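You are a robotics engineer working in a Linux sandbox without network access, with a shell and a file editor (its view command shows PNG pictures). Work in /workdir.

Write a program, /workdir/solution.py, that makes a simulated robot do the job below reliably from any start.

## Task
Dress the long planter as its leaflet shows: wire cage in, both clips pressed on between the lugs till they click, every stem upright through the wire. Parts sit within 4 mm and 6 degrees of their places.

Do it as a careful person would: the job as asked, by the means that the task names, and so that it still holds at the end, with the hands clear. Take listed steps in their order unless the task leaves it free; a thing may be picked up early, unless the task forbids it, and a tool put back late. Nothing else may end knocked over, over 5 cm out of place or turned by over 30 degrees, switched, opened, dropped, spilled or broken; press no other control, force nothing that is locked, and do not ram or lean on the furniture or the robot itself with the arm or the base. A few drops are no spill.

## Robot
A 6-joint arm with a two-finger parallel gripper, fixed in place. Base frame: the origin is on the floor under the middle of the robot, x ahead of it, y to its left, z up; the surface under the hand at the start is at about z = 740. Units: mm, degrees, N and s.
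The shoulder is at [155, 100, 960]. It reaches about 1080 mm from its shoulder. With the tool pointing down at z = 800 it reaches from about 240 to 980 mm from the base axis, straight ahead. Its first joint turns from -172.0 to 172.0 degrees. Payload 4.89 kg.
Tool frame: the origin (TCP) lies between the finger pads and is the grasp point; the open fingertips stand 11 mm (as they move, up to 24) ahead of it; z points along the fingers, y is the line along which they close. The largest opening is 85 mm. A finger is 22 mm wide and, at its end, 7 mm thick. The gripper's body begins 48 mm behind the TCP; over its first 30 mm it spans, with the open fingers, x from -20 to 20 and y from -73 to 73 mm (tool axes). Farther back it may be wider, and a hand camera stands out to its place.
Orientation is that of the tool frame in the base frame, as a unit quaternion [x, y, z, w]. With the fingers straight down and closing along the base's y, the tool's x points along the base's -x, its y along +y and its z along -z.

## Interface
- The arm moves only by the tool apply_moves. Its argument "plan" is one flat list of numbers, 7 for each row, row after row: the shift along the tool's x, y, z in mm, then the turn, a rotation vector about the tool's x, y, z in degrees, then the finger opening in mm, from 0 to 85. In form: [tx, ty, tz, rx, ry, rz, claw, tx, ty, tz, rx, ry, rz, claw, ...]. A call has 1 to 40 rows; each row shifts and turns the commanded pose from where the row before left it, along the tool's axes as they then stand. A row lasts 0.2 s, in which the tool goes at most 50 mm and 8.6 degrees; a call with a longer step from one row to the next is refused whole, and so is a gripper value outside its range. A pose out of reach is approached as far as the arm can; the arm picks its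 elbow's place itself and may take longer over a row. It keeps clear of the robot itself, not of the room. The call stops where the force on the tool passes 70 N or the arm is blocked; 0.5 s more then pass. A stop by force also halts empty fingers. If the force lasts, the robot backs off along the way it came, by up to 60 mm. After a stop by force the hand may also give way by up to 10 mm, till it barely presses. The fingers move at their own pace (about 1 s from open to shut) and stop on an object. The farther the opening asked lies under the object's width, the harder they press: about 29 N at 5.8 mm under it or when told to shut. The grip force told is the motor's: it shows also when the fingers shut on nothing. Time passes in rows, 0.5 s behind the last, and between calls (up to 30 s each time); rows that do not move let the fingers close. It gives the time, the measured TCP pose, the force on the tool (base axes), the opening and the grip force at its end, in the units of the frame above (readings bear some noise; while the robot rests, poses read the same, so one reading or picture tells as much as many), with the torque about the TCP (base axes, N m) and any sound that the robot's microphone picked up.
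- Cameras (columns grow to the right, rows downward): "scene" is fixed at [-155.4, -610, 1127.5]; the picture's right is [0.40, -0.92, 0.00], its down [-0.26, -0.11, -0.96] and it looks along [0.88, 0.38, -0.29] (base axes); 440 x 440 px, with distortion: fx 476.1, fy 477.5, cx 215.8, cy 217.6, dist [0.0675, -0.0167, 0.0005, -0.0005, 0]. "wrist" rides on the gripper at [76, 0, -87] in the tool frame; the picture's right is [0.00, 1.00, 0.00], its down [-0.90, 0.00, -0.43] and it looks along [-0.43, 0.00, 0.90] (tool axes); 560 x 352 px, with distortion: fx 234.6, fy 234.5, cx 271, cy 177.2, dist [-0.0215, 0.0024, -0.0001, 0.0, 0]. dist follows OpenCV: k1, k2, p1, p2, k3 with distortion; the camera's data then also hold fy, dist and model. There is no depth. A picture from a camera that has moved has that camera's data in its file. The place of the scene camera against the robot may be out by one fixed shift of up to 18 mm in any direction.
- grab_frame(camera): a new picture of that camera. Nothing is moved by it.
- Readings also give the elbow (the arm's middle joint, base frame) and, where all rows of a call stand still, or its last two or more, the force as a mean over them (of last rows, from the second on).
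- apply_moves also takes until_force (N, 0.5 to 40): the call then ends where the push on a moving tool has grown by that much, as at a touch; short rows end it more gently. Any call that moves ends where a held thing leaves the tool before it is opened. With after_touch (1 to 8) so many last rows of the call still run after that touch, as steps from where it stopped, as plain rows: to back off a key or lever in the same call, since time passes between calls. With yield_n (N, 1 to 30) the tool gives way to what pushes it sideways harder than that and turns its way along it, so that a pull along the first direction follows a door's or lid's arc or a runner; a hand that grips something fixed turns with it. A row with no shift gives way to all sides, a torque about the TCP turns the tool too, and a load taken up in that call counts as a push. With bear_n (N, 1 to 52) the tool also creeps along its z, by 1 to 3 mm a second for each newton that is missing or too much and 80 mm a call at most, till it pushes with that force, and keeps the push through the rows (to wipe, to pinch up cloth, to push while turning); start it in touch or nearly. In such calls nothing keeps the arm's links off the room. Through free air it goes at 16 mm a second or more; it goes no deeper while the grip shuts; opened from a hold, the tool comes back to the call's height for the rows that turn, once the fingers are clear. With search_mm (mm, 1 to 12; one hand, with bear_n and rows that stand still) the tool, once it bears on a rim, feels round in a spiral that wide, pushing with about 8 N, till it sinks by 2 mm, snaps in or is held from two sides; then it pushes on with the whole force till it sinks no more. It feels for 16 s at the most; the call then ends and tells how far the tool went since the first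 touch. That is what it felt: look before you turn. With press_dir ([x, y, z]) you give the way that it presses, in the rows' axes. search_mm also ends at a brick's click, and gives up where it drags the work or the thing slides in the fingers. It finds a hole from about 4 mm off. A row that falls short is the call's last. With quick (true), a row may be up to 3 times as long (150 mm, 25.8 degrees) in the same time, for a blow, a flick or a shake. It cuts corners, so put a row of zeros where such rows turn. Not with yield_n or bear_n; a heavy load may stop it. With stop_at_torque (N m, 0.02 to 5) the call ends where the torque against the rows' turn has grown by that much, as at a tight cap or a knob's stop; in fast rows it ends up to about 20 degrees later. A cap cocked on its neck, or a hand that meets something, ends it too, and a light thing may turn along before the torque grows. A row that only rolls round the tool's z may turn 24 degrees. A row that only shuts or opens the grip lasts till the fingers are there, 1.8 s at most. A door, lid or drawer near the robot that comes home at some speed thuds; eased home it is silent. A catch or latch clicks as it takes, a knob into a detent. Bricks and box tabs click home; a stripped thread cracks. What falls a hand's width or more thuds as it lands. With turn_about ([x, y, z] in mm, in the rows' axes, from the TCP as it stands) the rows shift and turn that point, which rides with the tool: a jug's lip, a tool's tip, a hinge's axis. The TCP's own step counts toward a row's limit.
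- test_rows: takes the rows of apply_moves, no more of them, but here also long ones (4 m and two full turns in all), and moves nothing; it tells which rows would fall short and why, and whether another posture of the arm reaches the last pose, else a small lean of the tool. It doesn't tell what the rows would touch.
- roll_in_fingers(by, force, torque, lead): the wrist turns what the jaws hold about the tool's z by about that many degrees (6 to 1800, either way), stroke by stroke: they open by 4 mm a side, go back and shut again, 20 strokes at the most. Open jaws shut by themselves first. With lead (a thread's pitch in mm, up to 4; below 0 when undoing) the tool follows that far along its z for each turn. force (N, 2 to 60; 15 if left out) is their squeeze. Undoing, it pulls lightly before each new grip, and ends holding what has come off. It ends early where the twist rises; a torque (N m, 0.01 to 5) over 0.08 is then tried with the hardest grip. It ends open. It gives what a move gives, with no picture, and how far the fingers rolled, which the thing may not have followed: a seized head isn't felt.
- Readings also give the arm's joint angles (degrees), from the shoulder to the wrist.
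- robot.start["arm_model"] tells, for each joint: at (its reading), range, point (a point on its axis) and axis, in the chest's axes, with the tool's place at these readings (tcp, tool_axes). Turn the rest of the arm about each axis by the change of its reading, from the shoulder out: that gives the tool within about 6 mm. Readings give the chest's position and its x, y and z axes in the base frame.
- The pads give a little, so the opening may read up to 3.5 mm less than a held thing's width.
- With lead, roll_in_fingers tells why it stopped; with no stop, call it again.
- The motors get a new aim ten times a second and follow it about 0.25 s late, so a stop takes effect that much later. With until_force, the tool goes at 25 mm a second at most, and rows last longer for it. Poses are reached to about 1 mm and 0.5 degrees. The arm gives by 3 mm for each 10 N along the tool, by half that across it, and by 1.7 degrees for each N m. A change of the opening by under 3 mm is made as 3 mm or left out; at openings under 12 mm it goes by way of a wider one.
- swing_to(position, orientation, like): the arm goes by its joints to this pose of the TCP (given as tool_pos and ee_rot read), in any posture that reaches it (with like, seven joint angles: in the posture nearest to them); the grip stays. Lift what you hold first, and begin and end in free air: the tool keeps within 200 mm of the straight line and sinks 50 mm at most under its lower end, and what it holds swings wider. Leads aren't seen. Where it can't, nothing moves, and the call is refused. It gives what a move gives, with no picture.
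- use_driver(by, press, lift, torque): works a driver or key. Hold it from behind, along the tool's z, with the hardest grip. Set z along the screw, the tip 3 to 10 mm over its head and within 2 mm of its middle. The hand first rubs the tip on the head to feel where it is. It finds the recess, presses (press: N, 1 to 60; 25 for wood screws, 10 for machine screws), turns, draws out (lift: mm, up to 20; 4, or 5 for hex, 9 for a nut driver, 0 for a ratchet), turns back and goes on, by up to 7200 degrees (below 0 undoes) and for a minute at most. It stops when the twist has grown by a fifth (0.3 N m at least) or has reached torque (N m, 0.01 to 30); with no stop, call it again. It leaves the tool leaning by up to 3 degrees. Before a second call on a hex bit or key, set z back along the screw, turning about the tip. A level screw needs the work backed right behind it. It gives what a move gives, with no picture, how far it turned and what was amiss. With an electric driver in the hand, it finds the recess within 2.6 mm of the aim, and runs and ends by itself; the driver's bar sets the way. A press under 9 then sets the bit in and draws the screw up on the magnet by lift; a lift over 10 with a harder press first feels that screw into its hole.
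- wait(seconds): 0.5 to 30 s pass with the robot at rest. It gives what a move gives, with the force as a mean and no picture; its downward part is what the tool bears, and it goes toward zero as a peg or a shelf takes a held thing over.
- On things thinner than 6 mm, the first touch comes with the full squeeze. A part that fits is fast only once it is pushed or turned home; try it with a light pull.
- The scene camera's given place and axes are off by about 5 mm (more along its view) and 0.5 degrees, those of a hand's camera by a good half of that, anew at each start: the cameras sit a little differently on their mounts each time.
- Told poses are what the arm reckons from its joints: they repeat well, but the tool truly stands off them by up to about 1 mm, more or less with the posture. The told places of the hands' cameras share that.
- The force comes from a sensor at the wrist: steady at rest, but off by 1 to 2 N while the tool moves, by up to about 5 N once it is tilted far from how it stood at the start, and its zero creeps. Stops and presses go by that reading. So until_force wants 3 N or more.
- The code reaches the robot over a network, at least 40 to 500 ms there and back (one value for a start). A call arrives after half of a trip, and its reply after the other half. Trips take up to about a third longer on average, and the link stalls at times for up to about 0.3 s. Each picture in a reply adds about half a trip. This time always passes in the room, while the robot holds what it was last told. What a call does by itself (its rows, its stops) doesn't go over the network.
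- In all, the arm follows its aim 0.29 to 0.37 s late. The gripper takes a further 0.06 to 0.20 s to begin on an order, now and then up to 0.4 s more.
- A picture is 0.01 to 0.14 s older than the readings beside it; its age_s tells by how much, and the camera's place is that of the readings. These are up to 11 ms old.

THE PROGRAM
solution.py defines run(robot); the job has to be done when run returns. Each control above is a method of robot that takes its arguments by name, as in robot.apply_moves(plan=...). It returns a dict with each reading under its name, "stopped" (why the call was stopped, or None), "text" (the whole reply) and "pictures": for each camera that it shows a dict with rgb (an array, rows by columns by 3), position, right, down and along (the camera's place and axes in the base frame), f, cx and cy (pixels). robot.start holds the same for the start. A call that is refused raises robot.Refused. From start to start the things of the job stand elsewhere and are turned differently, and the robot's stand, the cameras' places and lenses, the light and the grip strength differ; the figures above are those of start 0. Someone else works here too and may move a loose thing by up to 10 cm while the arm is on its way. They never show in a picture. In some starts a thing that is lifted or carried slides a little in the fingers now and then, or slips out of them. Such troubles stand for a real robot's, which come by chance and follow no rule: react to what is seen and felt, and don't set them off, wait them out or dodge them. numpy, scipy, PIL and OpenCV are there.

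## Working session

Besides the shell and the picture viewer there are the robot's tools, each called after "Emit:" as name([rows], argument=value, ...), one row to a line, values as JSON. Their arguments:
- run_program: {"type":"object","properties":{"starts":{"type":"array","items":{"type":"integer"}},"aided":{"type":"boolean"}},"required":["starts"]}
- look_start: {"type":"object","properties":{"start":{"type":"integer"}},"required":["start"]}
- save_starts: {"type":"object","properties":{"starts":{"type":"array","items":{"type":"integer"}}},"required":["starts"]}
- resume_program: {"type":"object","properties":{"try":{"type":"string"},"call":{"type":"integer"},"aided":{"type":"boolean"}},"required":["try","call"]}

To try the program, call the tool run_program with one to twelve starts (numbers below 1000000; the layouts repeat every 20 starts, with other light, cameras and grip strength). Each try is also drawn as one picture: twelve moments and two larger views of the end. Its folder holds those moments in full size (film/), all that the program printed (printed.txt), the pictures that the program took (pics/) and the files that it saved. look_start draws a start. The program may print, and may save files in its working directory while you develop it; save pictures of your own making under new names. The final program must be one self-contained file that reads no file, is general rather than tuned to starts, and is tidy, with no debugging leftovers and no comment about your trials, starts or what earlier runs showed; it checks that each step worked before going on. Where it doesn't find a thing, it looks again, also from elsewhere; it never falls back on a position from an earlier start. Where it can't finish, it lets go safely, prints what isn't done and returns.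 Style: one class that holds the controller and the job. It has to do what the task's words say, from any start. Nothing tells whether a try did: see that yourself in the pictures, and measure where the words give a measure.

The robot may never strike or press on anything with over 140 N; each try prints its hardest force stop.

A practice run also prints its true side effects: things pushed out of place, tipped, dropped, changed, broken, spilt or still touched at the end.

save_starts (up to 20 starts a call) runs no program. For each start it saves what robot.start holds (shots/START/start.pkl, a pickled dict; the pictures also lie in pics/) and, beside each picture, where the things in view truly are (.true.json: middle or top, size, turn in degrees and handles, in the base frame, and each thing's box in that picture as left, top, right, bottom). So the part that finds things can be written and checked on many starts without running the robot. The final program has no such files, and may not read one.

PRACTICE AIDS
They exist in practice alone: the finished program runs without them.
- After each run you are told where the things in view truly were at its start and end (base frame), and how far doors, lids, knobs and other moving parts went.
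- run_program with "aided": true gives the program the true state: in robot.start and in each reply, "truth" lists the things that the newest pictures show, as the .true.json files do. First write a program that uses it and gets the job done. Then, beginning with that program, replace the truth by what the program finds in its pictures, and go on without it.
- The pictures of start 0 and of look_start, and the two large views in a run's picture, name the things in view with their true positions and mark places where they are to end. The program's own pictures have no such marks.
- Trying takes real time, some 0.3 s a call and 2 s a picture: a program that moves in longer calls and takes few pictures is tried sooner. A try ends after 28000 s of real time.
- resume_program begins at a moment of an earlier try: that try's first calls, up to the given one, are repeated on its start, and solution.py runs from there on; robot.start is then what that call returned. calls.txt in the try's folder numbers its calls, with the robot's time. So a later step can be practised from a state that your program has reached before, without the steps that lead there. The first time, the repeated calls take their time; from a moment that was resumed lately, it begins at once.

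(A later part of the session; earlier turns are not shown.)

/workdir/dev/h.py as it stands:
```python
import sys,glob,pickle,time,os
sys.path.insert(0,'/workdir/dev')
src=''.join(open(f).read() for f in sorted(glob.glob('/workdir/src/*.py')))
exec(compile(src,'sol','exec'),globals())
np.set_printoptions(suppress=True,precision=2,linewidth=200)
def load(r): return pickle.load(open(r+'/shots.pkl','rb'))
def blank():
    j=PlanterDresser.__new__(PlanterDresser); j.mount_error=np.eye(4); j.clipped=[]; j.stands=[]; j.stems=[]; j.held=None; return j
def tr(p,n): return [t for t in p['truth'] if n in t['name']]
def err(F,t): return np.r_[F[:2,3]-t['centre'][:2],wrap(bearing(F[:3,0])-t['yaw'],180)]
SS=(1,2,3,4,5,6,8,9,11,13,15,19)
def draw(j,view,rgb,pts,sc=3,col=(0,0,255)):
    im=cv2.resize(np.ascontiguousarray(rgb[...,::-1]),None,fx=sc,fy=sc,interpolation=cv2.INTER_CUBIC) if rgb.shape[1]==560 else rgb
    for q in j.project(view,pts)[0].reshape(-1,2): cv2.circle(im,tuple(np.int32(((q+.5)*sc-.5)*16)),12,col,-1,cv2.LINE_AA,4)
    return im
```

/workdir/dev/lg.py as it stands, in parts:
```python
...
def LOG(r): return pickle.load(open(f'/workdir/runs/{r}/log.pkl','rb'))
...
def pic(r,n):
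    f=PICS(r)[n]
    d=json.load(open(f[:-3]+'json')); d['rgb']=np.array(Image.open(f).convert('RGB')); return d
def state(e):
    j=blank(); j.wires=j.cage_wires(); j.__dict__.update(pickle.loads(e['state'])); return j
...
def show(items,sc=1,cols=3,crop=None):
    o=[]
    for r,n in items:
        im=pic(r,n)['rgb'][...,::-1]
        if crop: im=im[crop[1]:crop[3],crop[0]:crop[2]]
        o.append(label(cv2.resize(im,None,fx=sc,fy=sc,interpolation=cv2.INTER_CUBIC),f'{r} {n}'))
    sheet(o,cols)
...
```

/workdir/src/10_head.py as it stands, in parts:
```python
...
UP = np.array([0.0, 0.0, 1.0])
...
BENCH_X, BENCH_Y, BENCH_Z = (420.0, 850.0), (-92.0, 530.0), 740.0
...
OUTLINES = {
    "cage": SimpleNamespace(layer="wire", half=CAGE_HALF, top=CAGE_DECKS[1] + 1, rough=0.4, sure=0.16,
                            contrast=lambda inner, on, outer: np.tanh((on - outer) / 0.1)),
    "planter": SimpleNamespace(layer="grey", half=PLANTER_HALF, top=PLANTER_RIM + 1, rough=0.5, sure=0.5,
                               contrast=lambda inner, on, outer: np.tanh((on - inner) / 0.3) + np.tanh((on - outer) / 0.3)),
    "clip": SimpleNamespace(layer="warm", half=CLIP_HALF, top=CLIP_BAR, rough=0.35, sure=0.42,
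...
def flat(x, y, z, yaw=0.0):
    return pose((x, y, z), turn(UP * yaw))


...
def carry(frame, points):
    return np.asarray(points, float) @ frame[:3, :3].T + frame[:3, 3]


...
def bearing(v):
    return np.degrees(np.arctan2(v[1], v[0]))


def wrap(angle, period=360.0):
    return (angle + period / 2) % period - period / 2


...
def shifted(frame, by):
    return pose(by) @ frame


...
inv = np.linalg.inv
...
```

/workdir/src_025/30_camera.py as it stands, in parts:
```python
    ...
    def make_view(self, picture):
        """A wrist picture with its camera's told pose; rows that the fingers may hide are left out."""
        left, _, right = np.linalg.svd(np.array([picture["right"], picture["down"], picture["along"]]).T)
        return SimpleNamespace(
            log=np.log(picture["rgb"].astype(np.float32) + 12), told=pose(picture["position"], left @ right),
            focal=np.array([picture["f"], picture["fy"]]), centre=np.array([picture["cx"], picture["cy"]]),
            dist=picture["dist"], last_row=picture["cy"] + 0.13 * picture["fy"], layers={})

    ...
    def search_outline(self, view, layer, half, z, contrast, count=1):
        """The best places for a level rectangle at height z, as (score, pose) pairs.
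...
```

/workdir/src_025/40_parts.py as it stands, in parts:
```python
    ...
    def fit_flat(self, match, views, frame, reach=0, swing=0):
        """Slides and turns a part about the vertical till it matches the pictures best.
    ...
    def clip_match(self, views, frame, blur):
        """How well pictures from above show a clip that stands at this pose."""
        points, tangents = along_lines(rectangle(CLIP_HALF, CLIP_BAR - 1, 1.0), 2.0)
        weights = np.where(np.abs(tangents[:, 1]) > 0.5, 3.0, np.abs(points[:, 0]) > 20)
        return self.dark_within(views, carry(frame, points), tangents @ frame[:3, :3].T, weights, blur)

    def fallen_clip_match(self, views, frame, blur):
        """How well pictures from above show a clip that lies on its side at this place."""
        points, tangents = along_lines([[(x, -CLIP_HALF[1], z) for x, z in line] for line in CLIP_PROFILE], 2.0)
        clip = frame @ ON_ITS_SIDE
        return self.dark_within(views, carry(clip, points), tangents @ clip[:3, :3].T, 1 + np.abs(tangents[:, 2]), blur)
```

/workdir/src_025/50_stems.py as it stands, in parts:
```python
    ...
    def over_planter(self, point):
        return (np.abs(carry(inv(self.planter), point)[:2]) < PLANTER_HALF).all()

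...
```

```bash
cd /workdir; cat dev/lg.py | head -70; python3 dev/lg.py d 027_start64 55 110 | cut -c1-200
```

```text
exec(open('/workdir/dev/h.py').read())
import json
from PIL import Image
@functools.cache
def LOG(r): return pickle.load(open(f'/workdir/runs/{r}/log.pkl','rb'))
def toolof(e): return pose(e['tool_pos'],Rotation.from_quat(e['ee_rot']).as_matrix())
@functools.cache
def PICS(r):
    fs=sorted(glob.glob(f'/workdir/runs/{r}/pics/*_wrist.png'),key=lambda f:int(f.split('/')[-1].split('_')[0])); ns=[e['n'] for e in LOG(r) if e['call']=='grab_frame']
    return dict(zip(ns,fs[len(fs)-len(ns):]))
def pic(r,n):
    f=PICS(r)[n]
    d=json.load(open(f[:-3]+'json')); d['rgb']=np.array(Image.open(f).convert('RGB')); return d
def state(e):
    j=blank(); j.wires=j.cage_wires(); j.__dict__.update(pickle.loads(e['state'])); return j
def sheet(ims,cols,path='/workdir/v/a.png'):
    ims=list(ims); ims+= [np.zeros_like(ims[0])]*(-len(ims)%cols)
    cv2.imwrite(path,np.vstack([np.hstack(ims[i:i+cols]) for i in range(0,len(ims),cols)]))
def label(im,t):
    im=np.ascontiguousarray(im); cv2.putText(im,t,(4,14),0,.5,(0,255,255),1,cv2.LINE_AA); return im
def show(items,sc=1,cols=3,crop=None):
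    o=[]
    for r,n in items:
        im=pic(r,n)['rgb'][...,::-1]
        if crop: im=im[crop[1]:crop[3],crop[0]:crop[2]]
        o.append(label(cv2.resize(im,None,fx=sc,fy=sc,interpolation=cv2.INTER_CUBIC),f'{r} {n}'))
    sheet(o,cols)
def dump(r,a=0,b=9999,what=None):
    for e in LOG(r):
        if a<=e['n']<=b:
            o='%3d %-38s'%(e['n'],e['where'].replace('attempt<','').replace('move<','')[:38])
            if e['tool_pos']:
                T=toolof(e); o+=' uvz %6.1f %6.1f %6.1f r%4.0f s%3.0f F%s g%.1f %s %s'%(*carry(inv(BENCH),T[:3,3]),PlanterDresser.roll_of(T),180-tilt(T),np.round(e['force']).astype(int),e['finger_gap'],(e['stopped'] or '')[:60],''.join(e['heard']))
            if what and e['truth']:
                o+=' '+' '.join('%s y%d t%d'%(np.round(carry(inv(BENCH),t['centre'])).astype(int),t['yaw'],t['tilt']) for t in e['truth'] if what in t['name'])
            print(o)
if __name__=='__main__' and len(sys.argv)>1 and sys.argv[0].endswith('lg.py'):
    a=sys.argv
    if a[1]=='d': dump(a[2],int(a[3]),int(a[4]),a[5] if len(a)>5 else None)
    if a[1]=='s': show([(x.split(':')[0],int(n)) for x in a[2].split() for n in x.split(':')[1].split(',')],float(a[3]),int(a[4]),eval(a[5]) if len(a)>5 else None)
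 55 snap<pick_up<take_clip<set_clip<<lambd
 56 feel<pick_up<take_clip<set_clip<<lambd uvz  477.9  435.2  782.3 r   9 s 20 F[0 1 1] g46.2  
 57 grip<pick_up<take_clip<set_clip<<lambd uvz  477.8  435.1  782.2 r   9 s 20 F[0 2 0] g27.9  
 58 ferry<set_clip<<lambda><persist<dress  uvz  477.4  374.9  803.9 r   9 s 20 F[0 1 0] g27.9  
 59 ferry<set_clip<<lambda><persist<dress  uvz  476.2  375.7  813.6 r -11 s 35 F[-4  3  4] g27.9  
 60 ferry<set_clip<<lambda><persist<dress  uvz  476.0  375.3  813.2 r -11 s 35 F[-2  2  0] g37.7  
 61 ferry<set_clip<<lambda><persist<dress  uvz  476.1  375.3  813.3 r -11 s 35 F[-2  2  0] g37.7  
 62 grip<let_go<put_down<persist<dress     uvz  476.2  375.8  813.5 r -11 s 35 F[-1  0  0] g15.0  
 63 let_go<put_down<persist<dress          uvz  490.6  372.4  833.7 r -11 s 35 F[-1  0  1] g15.0  
 64 let_go<put_down<persist<dress          uvz  491.1  372.2  888.9 r -11 s 35 F[-2  0  1] g15.0  
 65 travel<look<find<locate_planter<set_cl uvz  739.2  221.9  989.2 r  -0 s 14 F[-1  1  0] g15.0  
 66 snap<look<find<locate_planter<set_clip
 67 travel<look<overviews<sightings<find<t uvz  572.5  219.3 1197.5 r  -0 s  2 F[0 0 0] g15.0  
 68 snap<look<overviews<sightings<find<tak
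 69 travel<look<find<take_clip<set_clip<<l uvz  547.7   -5.9  989.9 r  -0 s 14 F[-1  1  0] g15.0  
 70 snap<look<find<take_clip<set_clip<<lam
 71 travel<pick_up<take_clip<set_clip<<lam uvz  489.1   -8.1  863.0 r -10 s 20 F[0 1 0] g45.6  
 72 snap<pick_up<take_clip<set_clip<<lambd
 73 feel<pick_up<take_clip<set_clip<<lambd uvz  489.7   -8.1  782.2 r -10 s 20 F[-1  0  1] g45.6  
 74 grip<pick_up<take_clip<set_clip<<lambd uvz  489.5   -8.3  782.2 r -10 s 20 F[0 0 1] g27.9  
 75 ferry<set_clip<<lambda><persist<dress  uvz  660.0  123.6  887.8 r-105 s 20 F[-1  0  1] g27.9  
 76 snap<set_clip<<lambda><persist<dress  
 77 set_clip<<lambda><persist<dress        uvz  660.5  124.8  872.7 r-105 s 20 F[-1  0  0] g27.9  
 78 feel<set_clip<<lambda><persist<dress   uvz  660.2  124.7  857.8 r-105 s 20 F[-1  0  2] g27.9 stopped in row 19: the force on the tool changed by as much  
 79 feel<set_clip<<lambda><persist<dress   uvz  659.7  124.9  856.7 r-105 s 20 F[-3  3  3] g27.9 stopped in row 16: the force on the tool changed by as much  heard: snap
 80 grip<let_go<set_clip<<lambda><persist< uvz  660.9  124.5  856.1 r-105 s 20 F[-1  0  1] g42.8  
 81 let_go<set_clip<<lambda><persist<dress uvz  663.3  132.1  878.9 r-105 s 20 F[-1  0  0] g42.8  
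 82 let_go<set_clip<<lambda><persist<dress uvz  663.2  131.2  933.2 r-105 s 20 F[0 0 1] g42.8  
 83 travel<look<find<locate_planter<set_cl uvz  739.0  220.8  987.5 r  -0 s 14 F[0 0 0] g42.8  
 84 snap<look<find<locate_planter<set_clip
 85 travel<look<overviews<sightings<find<t uvz  572.2  218.2 1197.4 r  -0 s  2 F[ 0  1 -1] g42.8  
 86 snap<look<overviews<sightings<find<tak
 87 travel<look<find<take_clip<set_clip<<l uvz  515.0  379.4  987.8 r   0 s 14 F[-1  0  0] g42.8  
 88 snap<look<find<take_clip<set_clip<<lam
 89 travel<pick_up<right_clip<take_clip<se uvz  480.1  376.5  845.5 r -16 s  0 F[0 0 0] g45.9  
 90 feel<pick_up<right_clip<take_clip<set_ uvz  480.8  376.7  765.8 r -17 s  0 F[0 1 0] g45.9  
 91 grip<pick_up<right_clip<take_clip<set_ uvz  480.7  376.6  765.8 r -17 s  0 F[0 0 1] g27.9  
 92 ferry<put_down<right_clip<take_clip<se uvz  515.8  221.0  786.2 r  -0 s  0 F[0 1 0] g27.9  
 93 feel<put_down<right_clip<take_clip<set uvz  515.8  220.9  765.8 r  -1 s  0 F[0 1 0] g27.9 stopped in row 16: the force on the tool changed by as much  
 94 grip<let_go<put_down<right_clip<take_c uvz  515.9  220.9  765.8 r  -1 s  0 F[0 1 0] g42.8  
 95 let_go<put_down<right_clip<take_clip<s uvz  515.7  220.5  791.1 r  -1 s  1 F[0 1 0] g42.8  
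 96 let_go<put_down<right_clip<take_clip<s uvz  516.0  220.5  846.5 r  -1 s  1 F[-1  0  1] g42.8  
 97 travel<look<overviews<sightings<find<t uvz  574.0  219.6 1197.2 r  -0 s  2 F[0 1 0] g42.8  
 98 snap<look<overviews<sightings<find<tak
 99 travel<look<find<take_clip<set_clip<<l uvz  550.5  223.2  987.8 r   0 s 14 F[0 0 1] g42.8  
100 snap<look<find<take_clip<set_clip<<lam
101 travel<pick_up<right_clip<take_clip<se uvz  525.8  223.0  845.9 r   1 s 30 F[-1  0  0] g45.9  
102 feel<pick_up<right_clip<take_clip<set_ uvz  525.5  222.7  772.3 r   1 s 30 F[-1 -1  1] g45.9 stopped in row 5: the force on the tool changed by as much a 
103 travel<look<find<locate_planter<set_cl uvz  738.6  220.3  987.8 r  -0 s 14 F[0 0 0] g45.9  
104 snap<look<find<locate_planter<set_clip
105 travel<look<overviews<sightings<find<t uvz  571.7  217.9 1197.3 r  -0 s  2 F[0 0 0] g45.9  
106 snap<look<overviews<sightings<find<tak
107 travel<look<find<take_clip<set_clip<<l uvz  549.5  223.5  987.3 r  -0 s 14 F[-1  0  0] g45.9  
108 snap<look<find<take_clip<set_clip<<lam
109 travel<pick_up<right_clip<take_clip<se uvz  525.4  222.6  845.9 r   1 s 30 F[-1  0  0] g45.9  
110 feel<pick_up<right_clip<take_clip<set_ uvz  525.2  222.7  770.2 r   1 s 30 F[-1  0  0] g45.9 stopped in row 5: the force on the tool changed by as much a 
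```

```bash
cd /workdir; python3 dev/lg.py s "027_start64:88,100" 3 2 "(170,40,400,240)"; ls runs/027_start64 runs/027_start64/film; python3 dev/lg.py d 027_start65 84 104 clip | cut -c1-200;  python3 dev/lg.py d 027_start71 108 135 | cut -c1-200
```

```text
runs/027_start64:
calls.txt
film
film.png
log.pkl
out.txt
pics
printed.txt
solution.py

runs/027_start64/film:
00_0s.png
01_23s.png
02_48s.png
03_69s.png
04_88s.png
05_118s.png
06_155s.png
07_183s.png
08_219s.png
09_259s.png
10_307s.png
11_348s.png
 84 snap<look<find<locate_planter<set_clip [463 257 747] y-16 t90
 85 travel<look<overviews<sightings<find<t uvz  571.6  217.9 1198.2 r   0 s  2 F[0 0 0] g42.8   [463 257 747] y-16 t90
 86 snap<look<overviews<sightings<find<tak [463 257 747] y-16 t90
 87 travel<look<find<take_clip<set_clip<<l uvz  739.8   48.6  987.3 r   0 s 14 F[0 0 1] g42.8   [463 257 747] y-16 t90
 88 snap<look<find<take_clip<set_clip<<lam [463 257 747] y-16 t90
 89 travel<look<find<take_clip<set_clip<<l uvz  511.9  254.3  988.3 r  -0 s 14 F[0 0 1] g42.8   [463 257 747] y-16 t90
 90 snap<look<find<take_clip<set_clip<<lam [463 257 747] y-16 t90
 91 travel<pick_up<right_clip<take_clip<se uvz  473.8  277.8  846.6 r  59 s 30 F[2 1 0] g46.0   [463 257 747] y-16 t90
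 92 feel<pick_up<right_clip<take_clip<set_ uvz  473.7  278.1  766.0 r  59 s 30 F[1 0 1] g46.0   [463 257 747] y-16 t90
 93 grip<pick_up<right_clip<take_clip<set_ uvz  473.8  278.2  766.3 r  59 s 30 F[1 0 1] g28.0   [461 257 747] y-171 t90
 94 ferry<put_down<right_clip<take_clip<se uvz  477.4  220.1  800.3 r   0 s 60 F[-1  2  0] g28.0   [496 221 776] y-45 t0
 95 feel<put_down<right_clip<take_clip<set uvz  478.6  220.2  780.6 r   0 s 60 F[0 3 1] g28.0 stopped in row 15: the force on the tool changed by as much   [498 221 757] y-45 t0
 96 grip<let_go<put_down<right_clip<take_c uvz  478.6  220.2  780.6 r   0 s 60 F[0 3 0] g43.2   [497 220 756] y-45 t0
 97 let_go<put_down<right_clip<take_clip<s uvz  468.5  220.1  785.9 r   0 s 60 F[0 3 0] g43.2   [497 220 756] y-45 t0
 98 travel<look<find<locate_planter<set_cl uvz  703.9  216.6  988.0 r  -0 s 14 F[0 0 0] g42.8   [497 220 756] y-45 t0
 99 snap<look<find<locate_planter<set_clip [497 220 756] y-45 t0
100 travel<look<overviews<sightings<find<t uvz  571.6  218.9 1197.8 r   0 s  2 F[0 0 0] g42.8   [497 220 756] y-45 t0
101 snap<look<overviews<sightings<find<tak [497 220 756] y-45 t0
102 travel<look<find<take_clip<set_clip<<l uvz  548.1  221.4  988.1 r   0 s 14 F[0 0 0] g42.8   [497 220 756] y-45 t0
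103 snap<look<find<take_clip<set_clip<<lam [497 220 756] y-45 t0
104 travel<pick_up<take_clip<set_clip<<lam uvz  490.5  221.3  862.6 r   0 s 20 F[0 0 1] g46.0   [497 220 756] y-45 t0
108 snap<pick_up<take_clip<set_clip<<lambd
109 feel<pick_up<take_clip<set_clip<<lambd uvz  480.0  230.2  782.4 r   0 s 20 F[ 0 -1  1] g45.6  
110 grip<pick_up<take_clip<set_clip<<lambd uvz  479.9  230.2  782.5 r   1 s 20 F[ 0 -1  1] g28.1  
111 ferry<set_clip<<lambda><persist<dress  uvz  671.5  305.2  887.7 r  90 s 20 F[1 0 0] g28.1  
112 ferry<set_clip<<lambda><persist<dress  uvz  671.4  305.1  887.8 r  90 s 20 F[0 0 0] g37.7  
113 ferry<set_clip<<lambda><persist<dress  uvz  671.3  305.2  887.7 r  90 s 20 F[1 0 0] g37.7  
114 grip<let_go<put_down<persist<dress     uvz  671.4  305.1  887.7 r  90 s 20 F[1 0 0] g14.9  
115 let_go<put_down<persist<dress          uvz  671.5  296.4  911.8 r  90 s 20 F[0 0 0] g14.9  
116 let_go<put_down<persist<dress          uvz  671.3  296.3  967.4 r  90 s 20 F[0 0 0] g14.9  
117 travel<look<find<locate_planter<set_cl uvz  723.9  206.5  990.5 r   0 s 14 F[0 1 1] g14.9  
118 snap<look<find<locate_planter<set_clip
119 travel<look<overviews<sightings<find<t uvz  571.3  219.1 1197.6 r   0 s  2 F[0 0 0] g14.9  
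120 snap<look<overviews<sightings<find<tak
121 travel<look<find<take_clip<set_clip<<l uvz  805.0  328.2  989.7 r  -0 s 14 F[0 0 1] g14.9  
122 snap<look<find<take_clip<set_clip<<lam
123 travel<look<overviews<sightings<find<t uvz  469.2  218.4 1176.0 r   0 s 11 F[0 0 0] g14.9  
124 snap<look<overviews<sightings<find<tak
125 travel<look<find<take_clip<set_clip<<l uvz  825.6  523.1  989.1 r  -9 s 11 F[0 0 0] g14.9  
126 travel<look<find<locate_planter<set_cl uvz  725.6  205.9  990.7 r  -0 s 14 F[0 0 1] g14.9  
127 snap<look<find<locate_planter<set_clip
128 travel<look<overviews<sightings<find<t uvz  572.5  218.9 1197.7 r   0 s  2 F[0 0 1] g14.9  
129 snap<look<overviews<sightings<find<tak
130 travel<look<find<take_clip<set_clip<<l uvz  684.6  362.0  990.3 r   0 s 14 F[0 0 1] g14.9  
131 snap<look<find<take_clip<set_clip<<lam
132 travel<look<overviews<sightings<find<t uvz  470.2  218.6 1175.7 r   0 s 11 F[0 0 0] g14.9  
133 snap<look<overviews<sightings<find<tak
134 travel<look<find<take_clip<set_clip<<l uvz  826.1  525.7  990.5 r  -8 s 12 F[0 0 1] g14.9  
135 travel<look<find<locate_planter<set_cl uvz  723.9  206.6  990.3 r  -0 s 14 F[0 0 1] g14.9  
```

View /workdir/v/a.png

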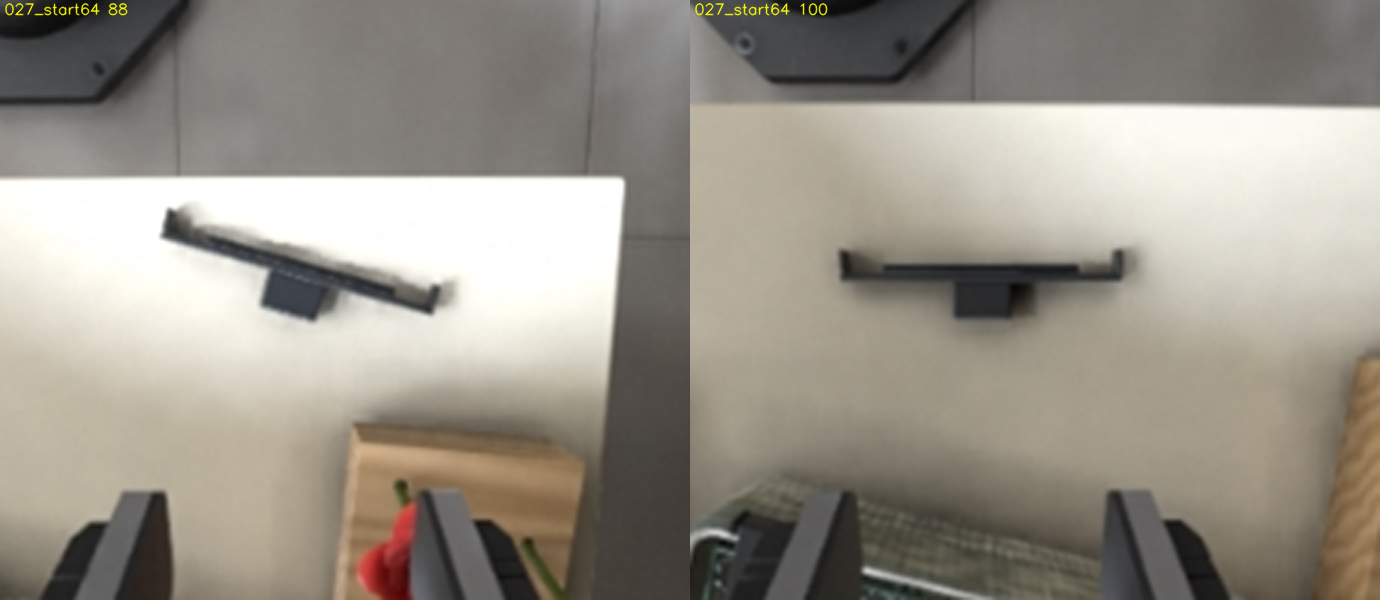

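```bash
cd /workdir; cat > dev/t56.py <<'E'
exec(open('/workdir/dev/lg.py').read())
items=[]
for s in (65,66,68,69,70,71):
    r='027_start%d'%s; L=LOG(r)
    last=max(e['n'] for e in L if e['call']=='wait')
    n=next(e['n'] for e in L if e['n']>last and e['call']=='grab_frame')
    items.append((r,n)); j=state(L[n-1])
    for t in L[n-1]['truth']:
        if 'clip' in t['name']: print(r,n,np.round(carry(inv(j.planter),t['centre']),1),wrap(t['yaw']-bearing(j.planter[:3,0]),180),t['tilt'],j.clipped)
show(items,1.6,3,(100,30,460,260))
E
python3 dev/t56.py
```

```text
027_start65 115 [-68.6 -28.4  90. ] 2.06895295203401 100 [1]
027_start66 126 [-103.2   -0.7   92. ] -0.6129073257601476 0 [1]
027_start68 97 [105.4   0.1  91. ] -0.5660096499614014 0 [1]
027_start69 112 [-106.2   -0.2   92. ] 0.05254819933747967 0 [1]
027_start70 114 [-104.2   -0.1   92. ] -0.7145431400627444 0 [1]
027_start71 118 [-104.3   -0.1   92. ] -0.353365073618761 0 [1]
```

View /workdir/v/a.png

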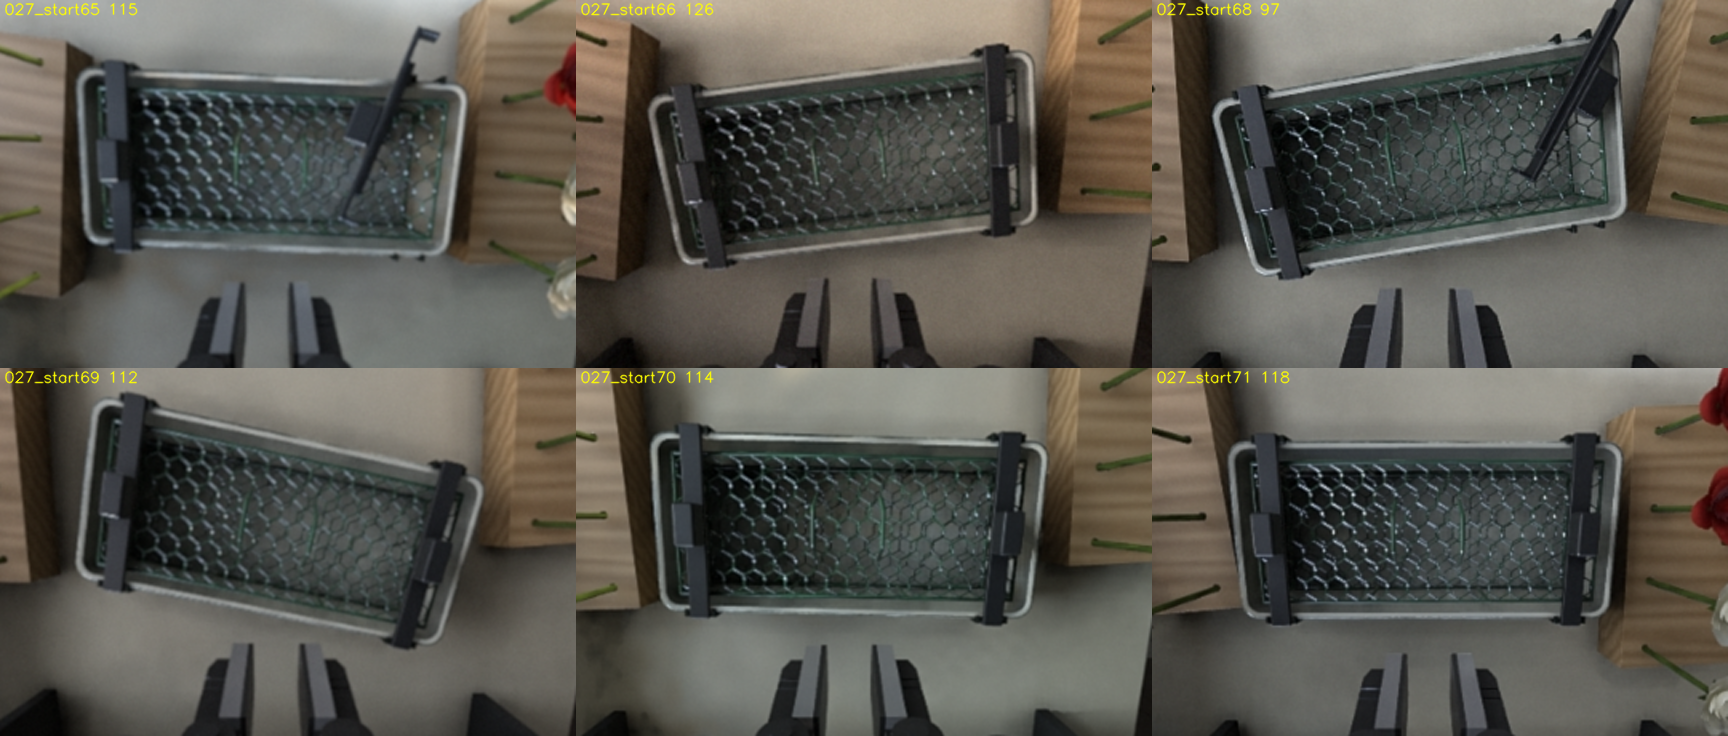

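```bash
cd /workdir; cat > dev/t57.py <<'E'
exec(open('/workdir/dev/lg.py').read())
import time
def trial(r,n):
    L=LOG(r); j=state(L[n-1]); v=j.make_view(pic(r,n)); part=OUTLINES['clip']
    def scores(views, frame, blur):
        return [j.clip_match(views, frame, blur), j.fallen_clip_match(views, frame, blur), j.fallen_clip_match(views, frame @ flat(0, 0, 0, 180), blur)]
    print(r,n,L[n-1]['where'][:30],j.clipped)
    for score,frame in j.search_outline(v,part.layer,part.half,BENCH_Z+92,part.contrast,6):
        frame=shifted(frame,UP*78)
        if not j.over_planter(frame[:3,3]): continue
        f,s=j.fit_flat(lambda *a:max(scores(*a)),[v],frame,8,3)
        l=inv(j.planter)@f
        print('   %.2f'%score,l[:2,3].round(1),'%.0f'%bearing(l[:3,0]),np.round(scores([v],f,.7),2))
for s,n in ((65,115),(66,126),(68,97),(69,112),(70,114),(71,118)):
    trial('027_start%d'%s,n); trial('027_start%d'%s,n+2)
for s in (64,65,66,67): trial('027_start%d'%s,84 if s<66 else next(e['n'] for e in LOG('027_start%d'%s) if e['n']>78 and 'snap<look<find<locate_pl' in e['where']))
E
python3 dev/t57.py; grep -n "def over_planter" -A6 src/*.py
```

```text
027_start65 115 snap<look<find<locate_planter< [1]
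   0.60 [93.7  0.4] 89 [0.23 0.36 0.17]
   0.52 [-72.1  -7.7] -108 [0.24 0.09 0.12]
   0.42 [ 33.2 -47.5] 180 [0.31 0.01 0.  ]
027_start65 117 snap<look<overviews<sightings< [1]
   0.43 [-76.1 -28.8] -109 [0.26 0.42 0.22]
027_start66 126 snap<look<find<locate_planter< [1]
   0.67 [-104.8   -0.3] 89 [0.53 0.32 0.14]
   0.55 [94.3 -0.3] 89 [0.19 0.31 0.23]
   0.42 [ 33.4 -38. ] 180 [0.02 0.24 0.29]
   0.42 [-45.  -34.1] 180 [ 0.29  0.06 -0.05]
027_start66 128 snap<look<overviews<sightings< [1]
   0.72 [-104.8   -2.6] 91 [0.55 0.34 0.36]
   0.43 [101.7  -4. ] 90 [0.49 0.24 0.14]
027_start68 97 snap<look<find<locate_planter< [1]
   0.63 [-104.4  -31.7] -125 [0.2  0.37 0.55]
   0.55 [95.1 -0.2] 90 [0.15 0.38 0.27]
   0.44 [ 33.4 -37.7] 180 [0.05 0.24 0.28]
   0.43 [-51.9  39.7] -180 [ 0.35 -0.07 -0.03]
027_start68 99 snap<look<overviews<sightings< [1]
   0.62 [-103.2  -31.7] -126 [0.54 0.34 0.59]
   0.53 [93.4 -5.5] 89 [0.45 0.38 0.3 ]
027_start69 112 snap<look<find<locate_planter< [1]
   0.62 [-104.6    0.3] -91 [0.5  0.14 0.32]
   0.61 [94.1  0.9] -91 [0.18 0.18 0.36]
   0.43 [ 32.6 -39.5] -178 [0.23 0.08 0.1 ]
   0.40 [32.1 33. ] 180 [ 0.3  -0.09 -0.02]
027_start69 114 snap<look<overviews<sightings< [1]
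   0.47 [-104.4   -2.6] -89 [0.52 0.28 0.29]
   0.38 [ 90.1 -11.1] -77 [0.28 0.17 0.2 ]
027_start70 114 snap<look<find<locate_planter< [1]
   0.69 [-104.1    0.1] 90 [0.51 0.28 0.11]
   0.57 [95.8 -0.6] 90 [0.18 0.35 0.21]
   0.50 [-44.6 -32.8] 179 [ 0.32  0.09 -0.04]
   0.43 [32.7 40.1] 179 [0.29 0.09 0.07]
   0.43 [ 32.8 -37.1] 180 [0.06 0.17 0.24]
027_start70 116 snap<look<overviews<sightings< [1]
   0.74 [-104.8   -2.2] 90 [0.61 0.29 0.3 ]
   0.44 [96.7  5.9] -97 [0.33 0.06 0.17]
   0.37 [-52.6 -54.6] 180 [-0.01  0.25  0.32]
027_start71 118 snap<look<find<locate_planter< [1]
   0.66 [-104.7    0.2] 90 [0.52 0.3  0.1 ]
   0.60 [93.9  1.7] 89 [0.2  0.35 0.17]
   0.43 [ 33. -37.] -180 [0.02 0.25 0.32]
   0.40 [-45.9 -33.4] 176 [0.04 0.21 0.03]
   0.37 [-44.4  41.1] -180 [ 0.29 -0.08 -0.11]
027_start71 120 snap<look<overviews<sightings< [1]
   0.74 [-104.9   -2.6] 90 [0.62 0.33 0.3 ]
   0.44 [100.8  -4. ] 88 [0.46 0.3  0.2 ]
   0.37 [-55.9 -51.5] 180 [0.32 0.13 0.1 ]
027_start64 84 snap<look<find<locate_planter< [1]
   0.58 [94.8 -0.2] -90 [0.16 0.22 0.31]
   0.43 [-51.7  37.9] 176 [0.28 0.13 0.07]
   0.42 [32.1 33.7] -180 [ 0.3  -0.08 -0.01]
   0.39 [-51.6 -40.3] 180 [0.28 0.06 0.05]
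027_start65 84 snap<look<find<locate_planter< [1]
   0.55 [94.4 -1.9] -89 [0.18 0.29 0.33]
   0.53 [-32.  -34.3] 179 [ 0.25  0.06 -0.05]
   0.46 [ 33.4 -47.5] 180 [0.29 0.03 0.  ]
   0.38 [-31.2  41.1] -179 [ 0.23 -0.04 -0.  ]
027_start66 98 snap<look<find<locate_planter< [1]
   0.57 [93.8  0.1] 89 [0.18 0.3  0.27]
   0.48 [-31.8 -33.6] 180 [ 0.32  0.05 -0.06]
   0.39 [ 32.9 -37.3] 180 [0.05 0.25 0.3 ]
   0.37 [-33.9  41.4] -179 [ 0.28 -0.05 -0.05]
027_start67 86 snap<look<find<locate_planter< [1]
   0.61 [95.4 -0.2] 90 [0.13 0.34 0.28]
   0.44 [-51.6 -40.9] -180 [0.31 0.09 0.07]
   0.44 [ 34.3 -36.9] 180 [0.   0.21 0.29]
   0.42 [-51.8  40.5] -180 [0.32 0.   0.03]
   0.39 [32.9 40.2] 179 [0.32 0.05 0.02]
src/50_stems.py:85:    def over_planter(self, point):
src/50_stems.py-86-        return (np.abs(carry(inv(self.planter), point)[:2]) < PLANTER_HALF).all()
src/50_stems.py-87-
src/50_stems.py-88-    def bare_heights(self, stem):
src/50_stems.py-89-        """The heights over the foot at which a standing stem's shaft can be seen."""
src/50_stems.py-90-        return np.arange(6 if self.over_planter(stem.pose[:3, 3]) else STAND_TOP, HEADS[stem.kind][0][0] - 4, 2.0)
src/50_stems.py-91-
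```

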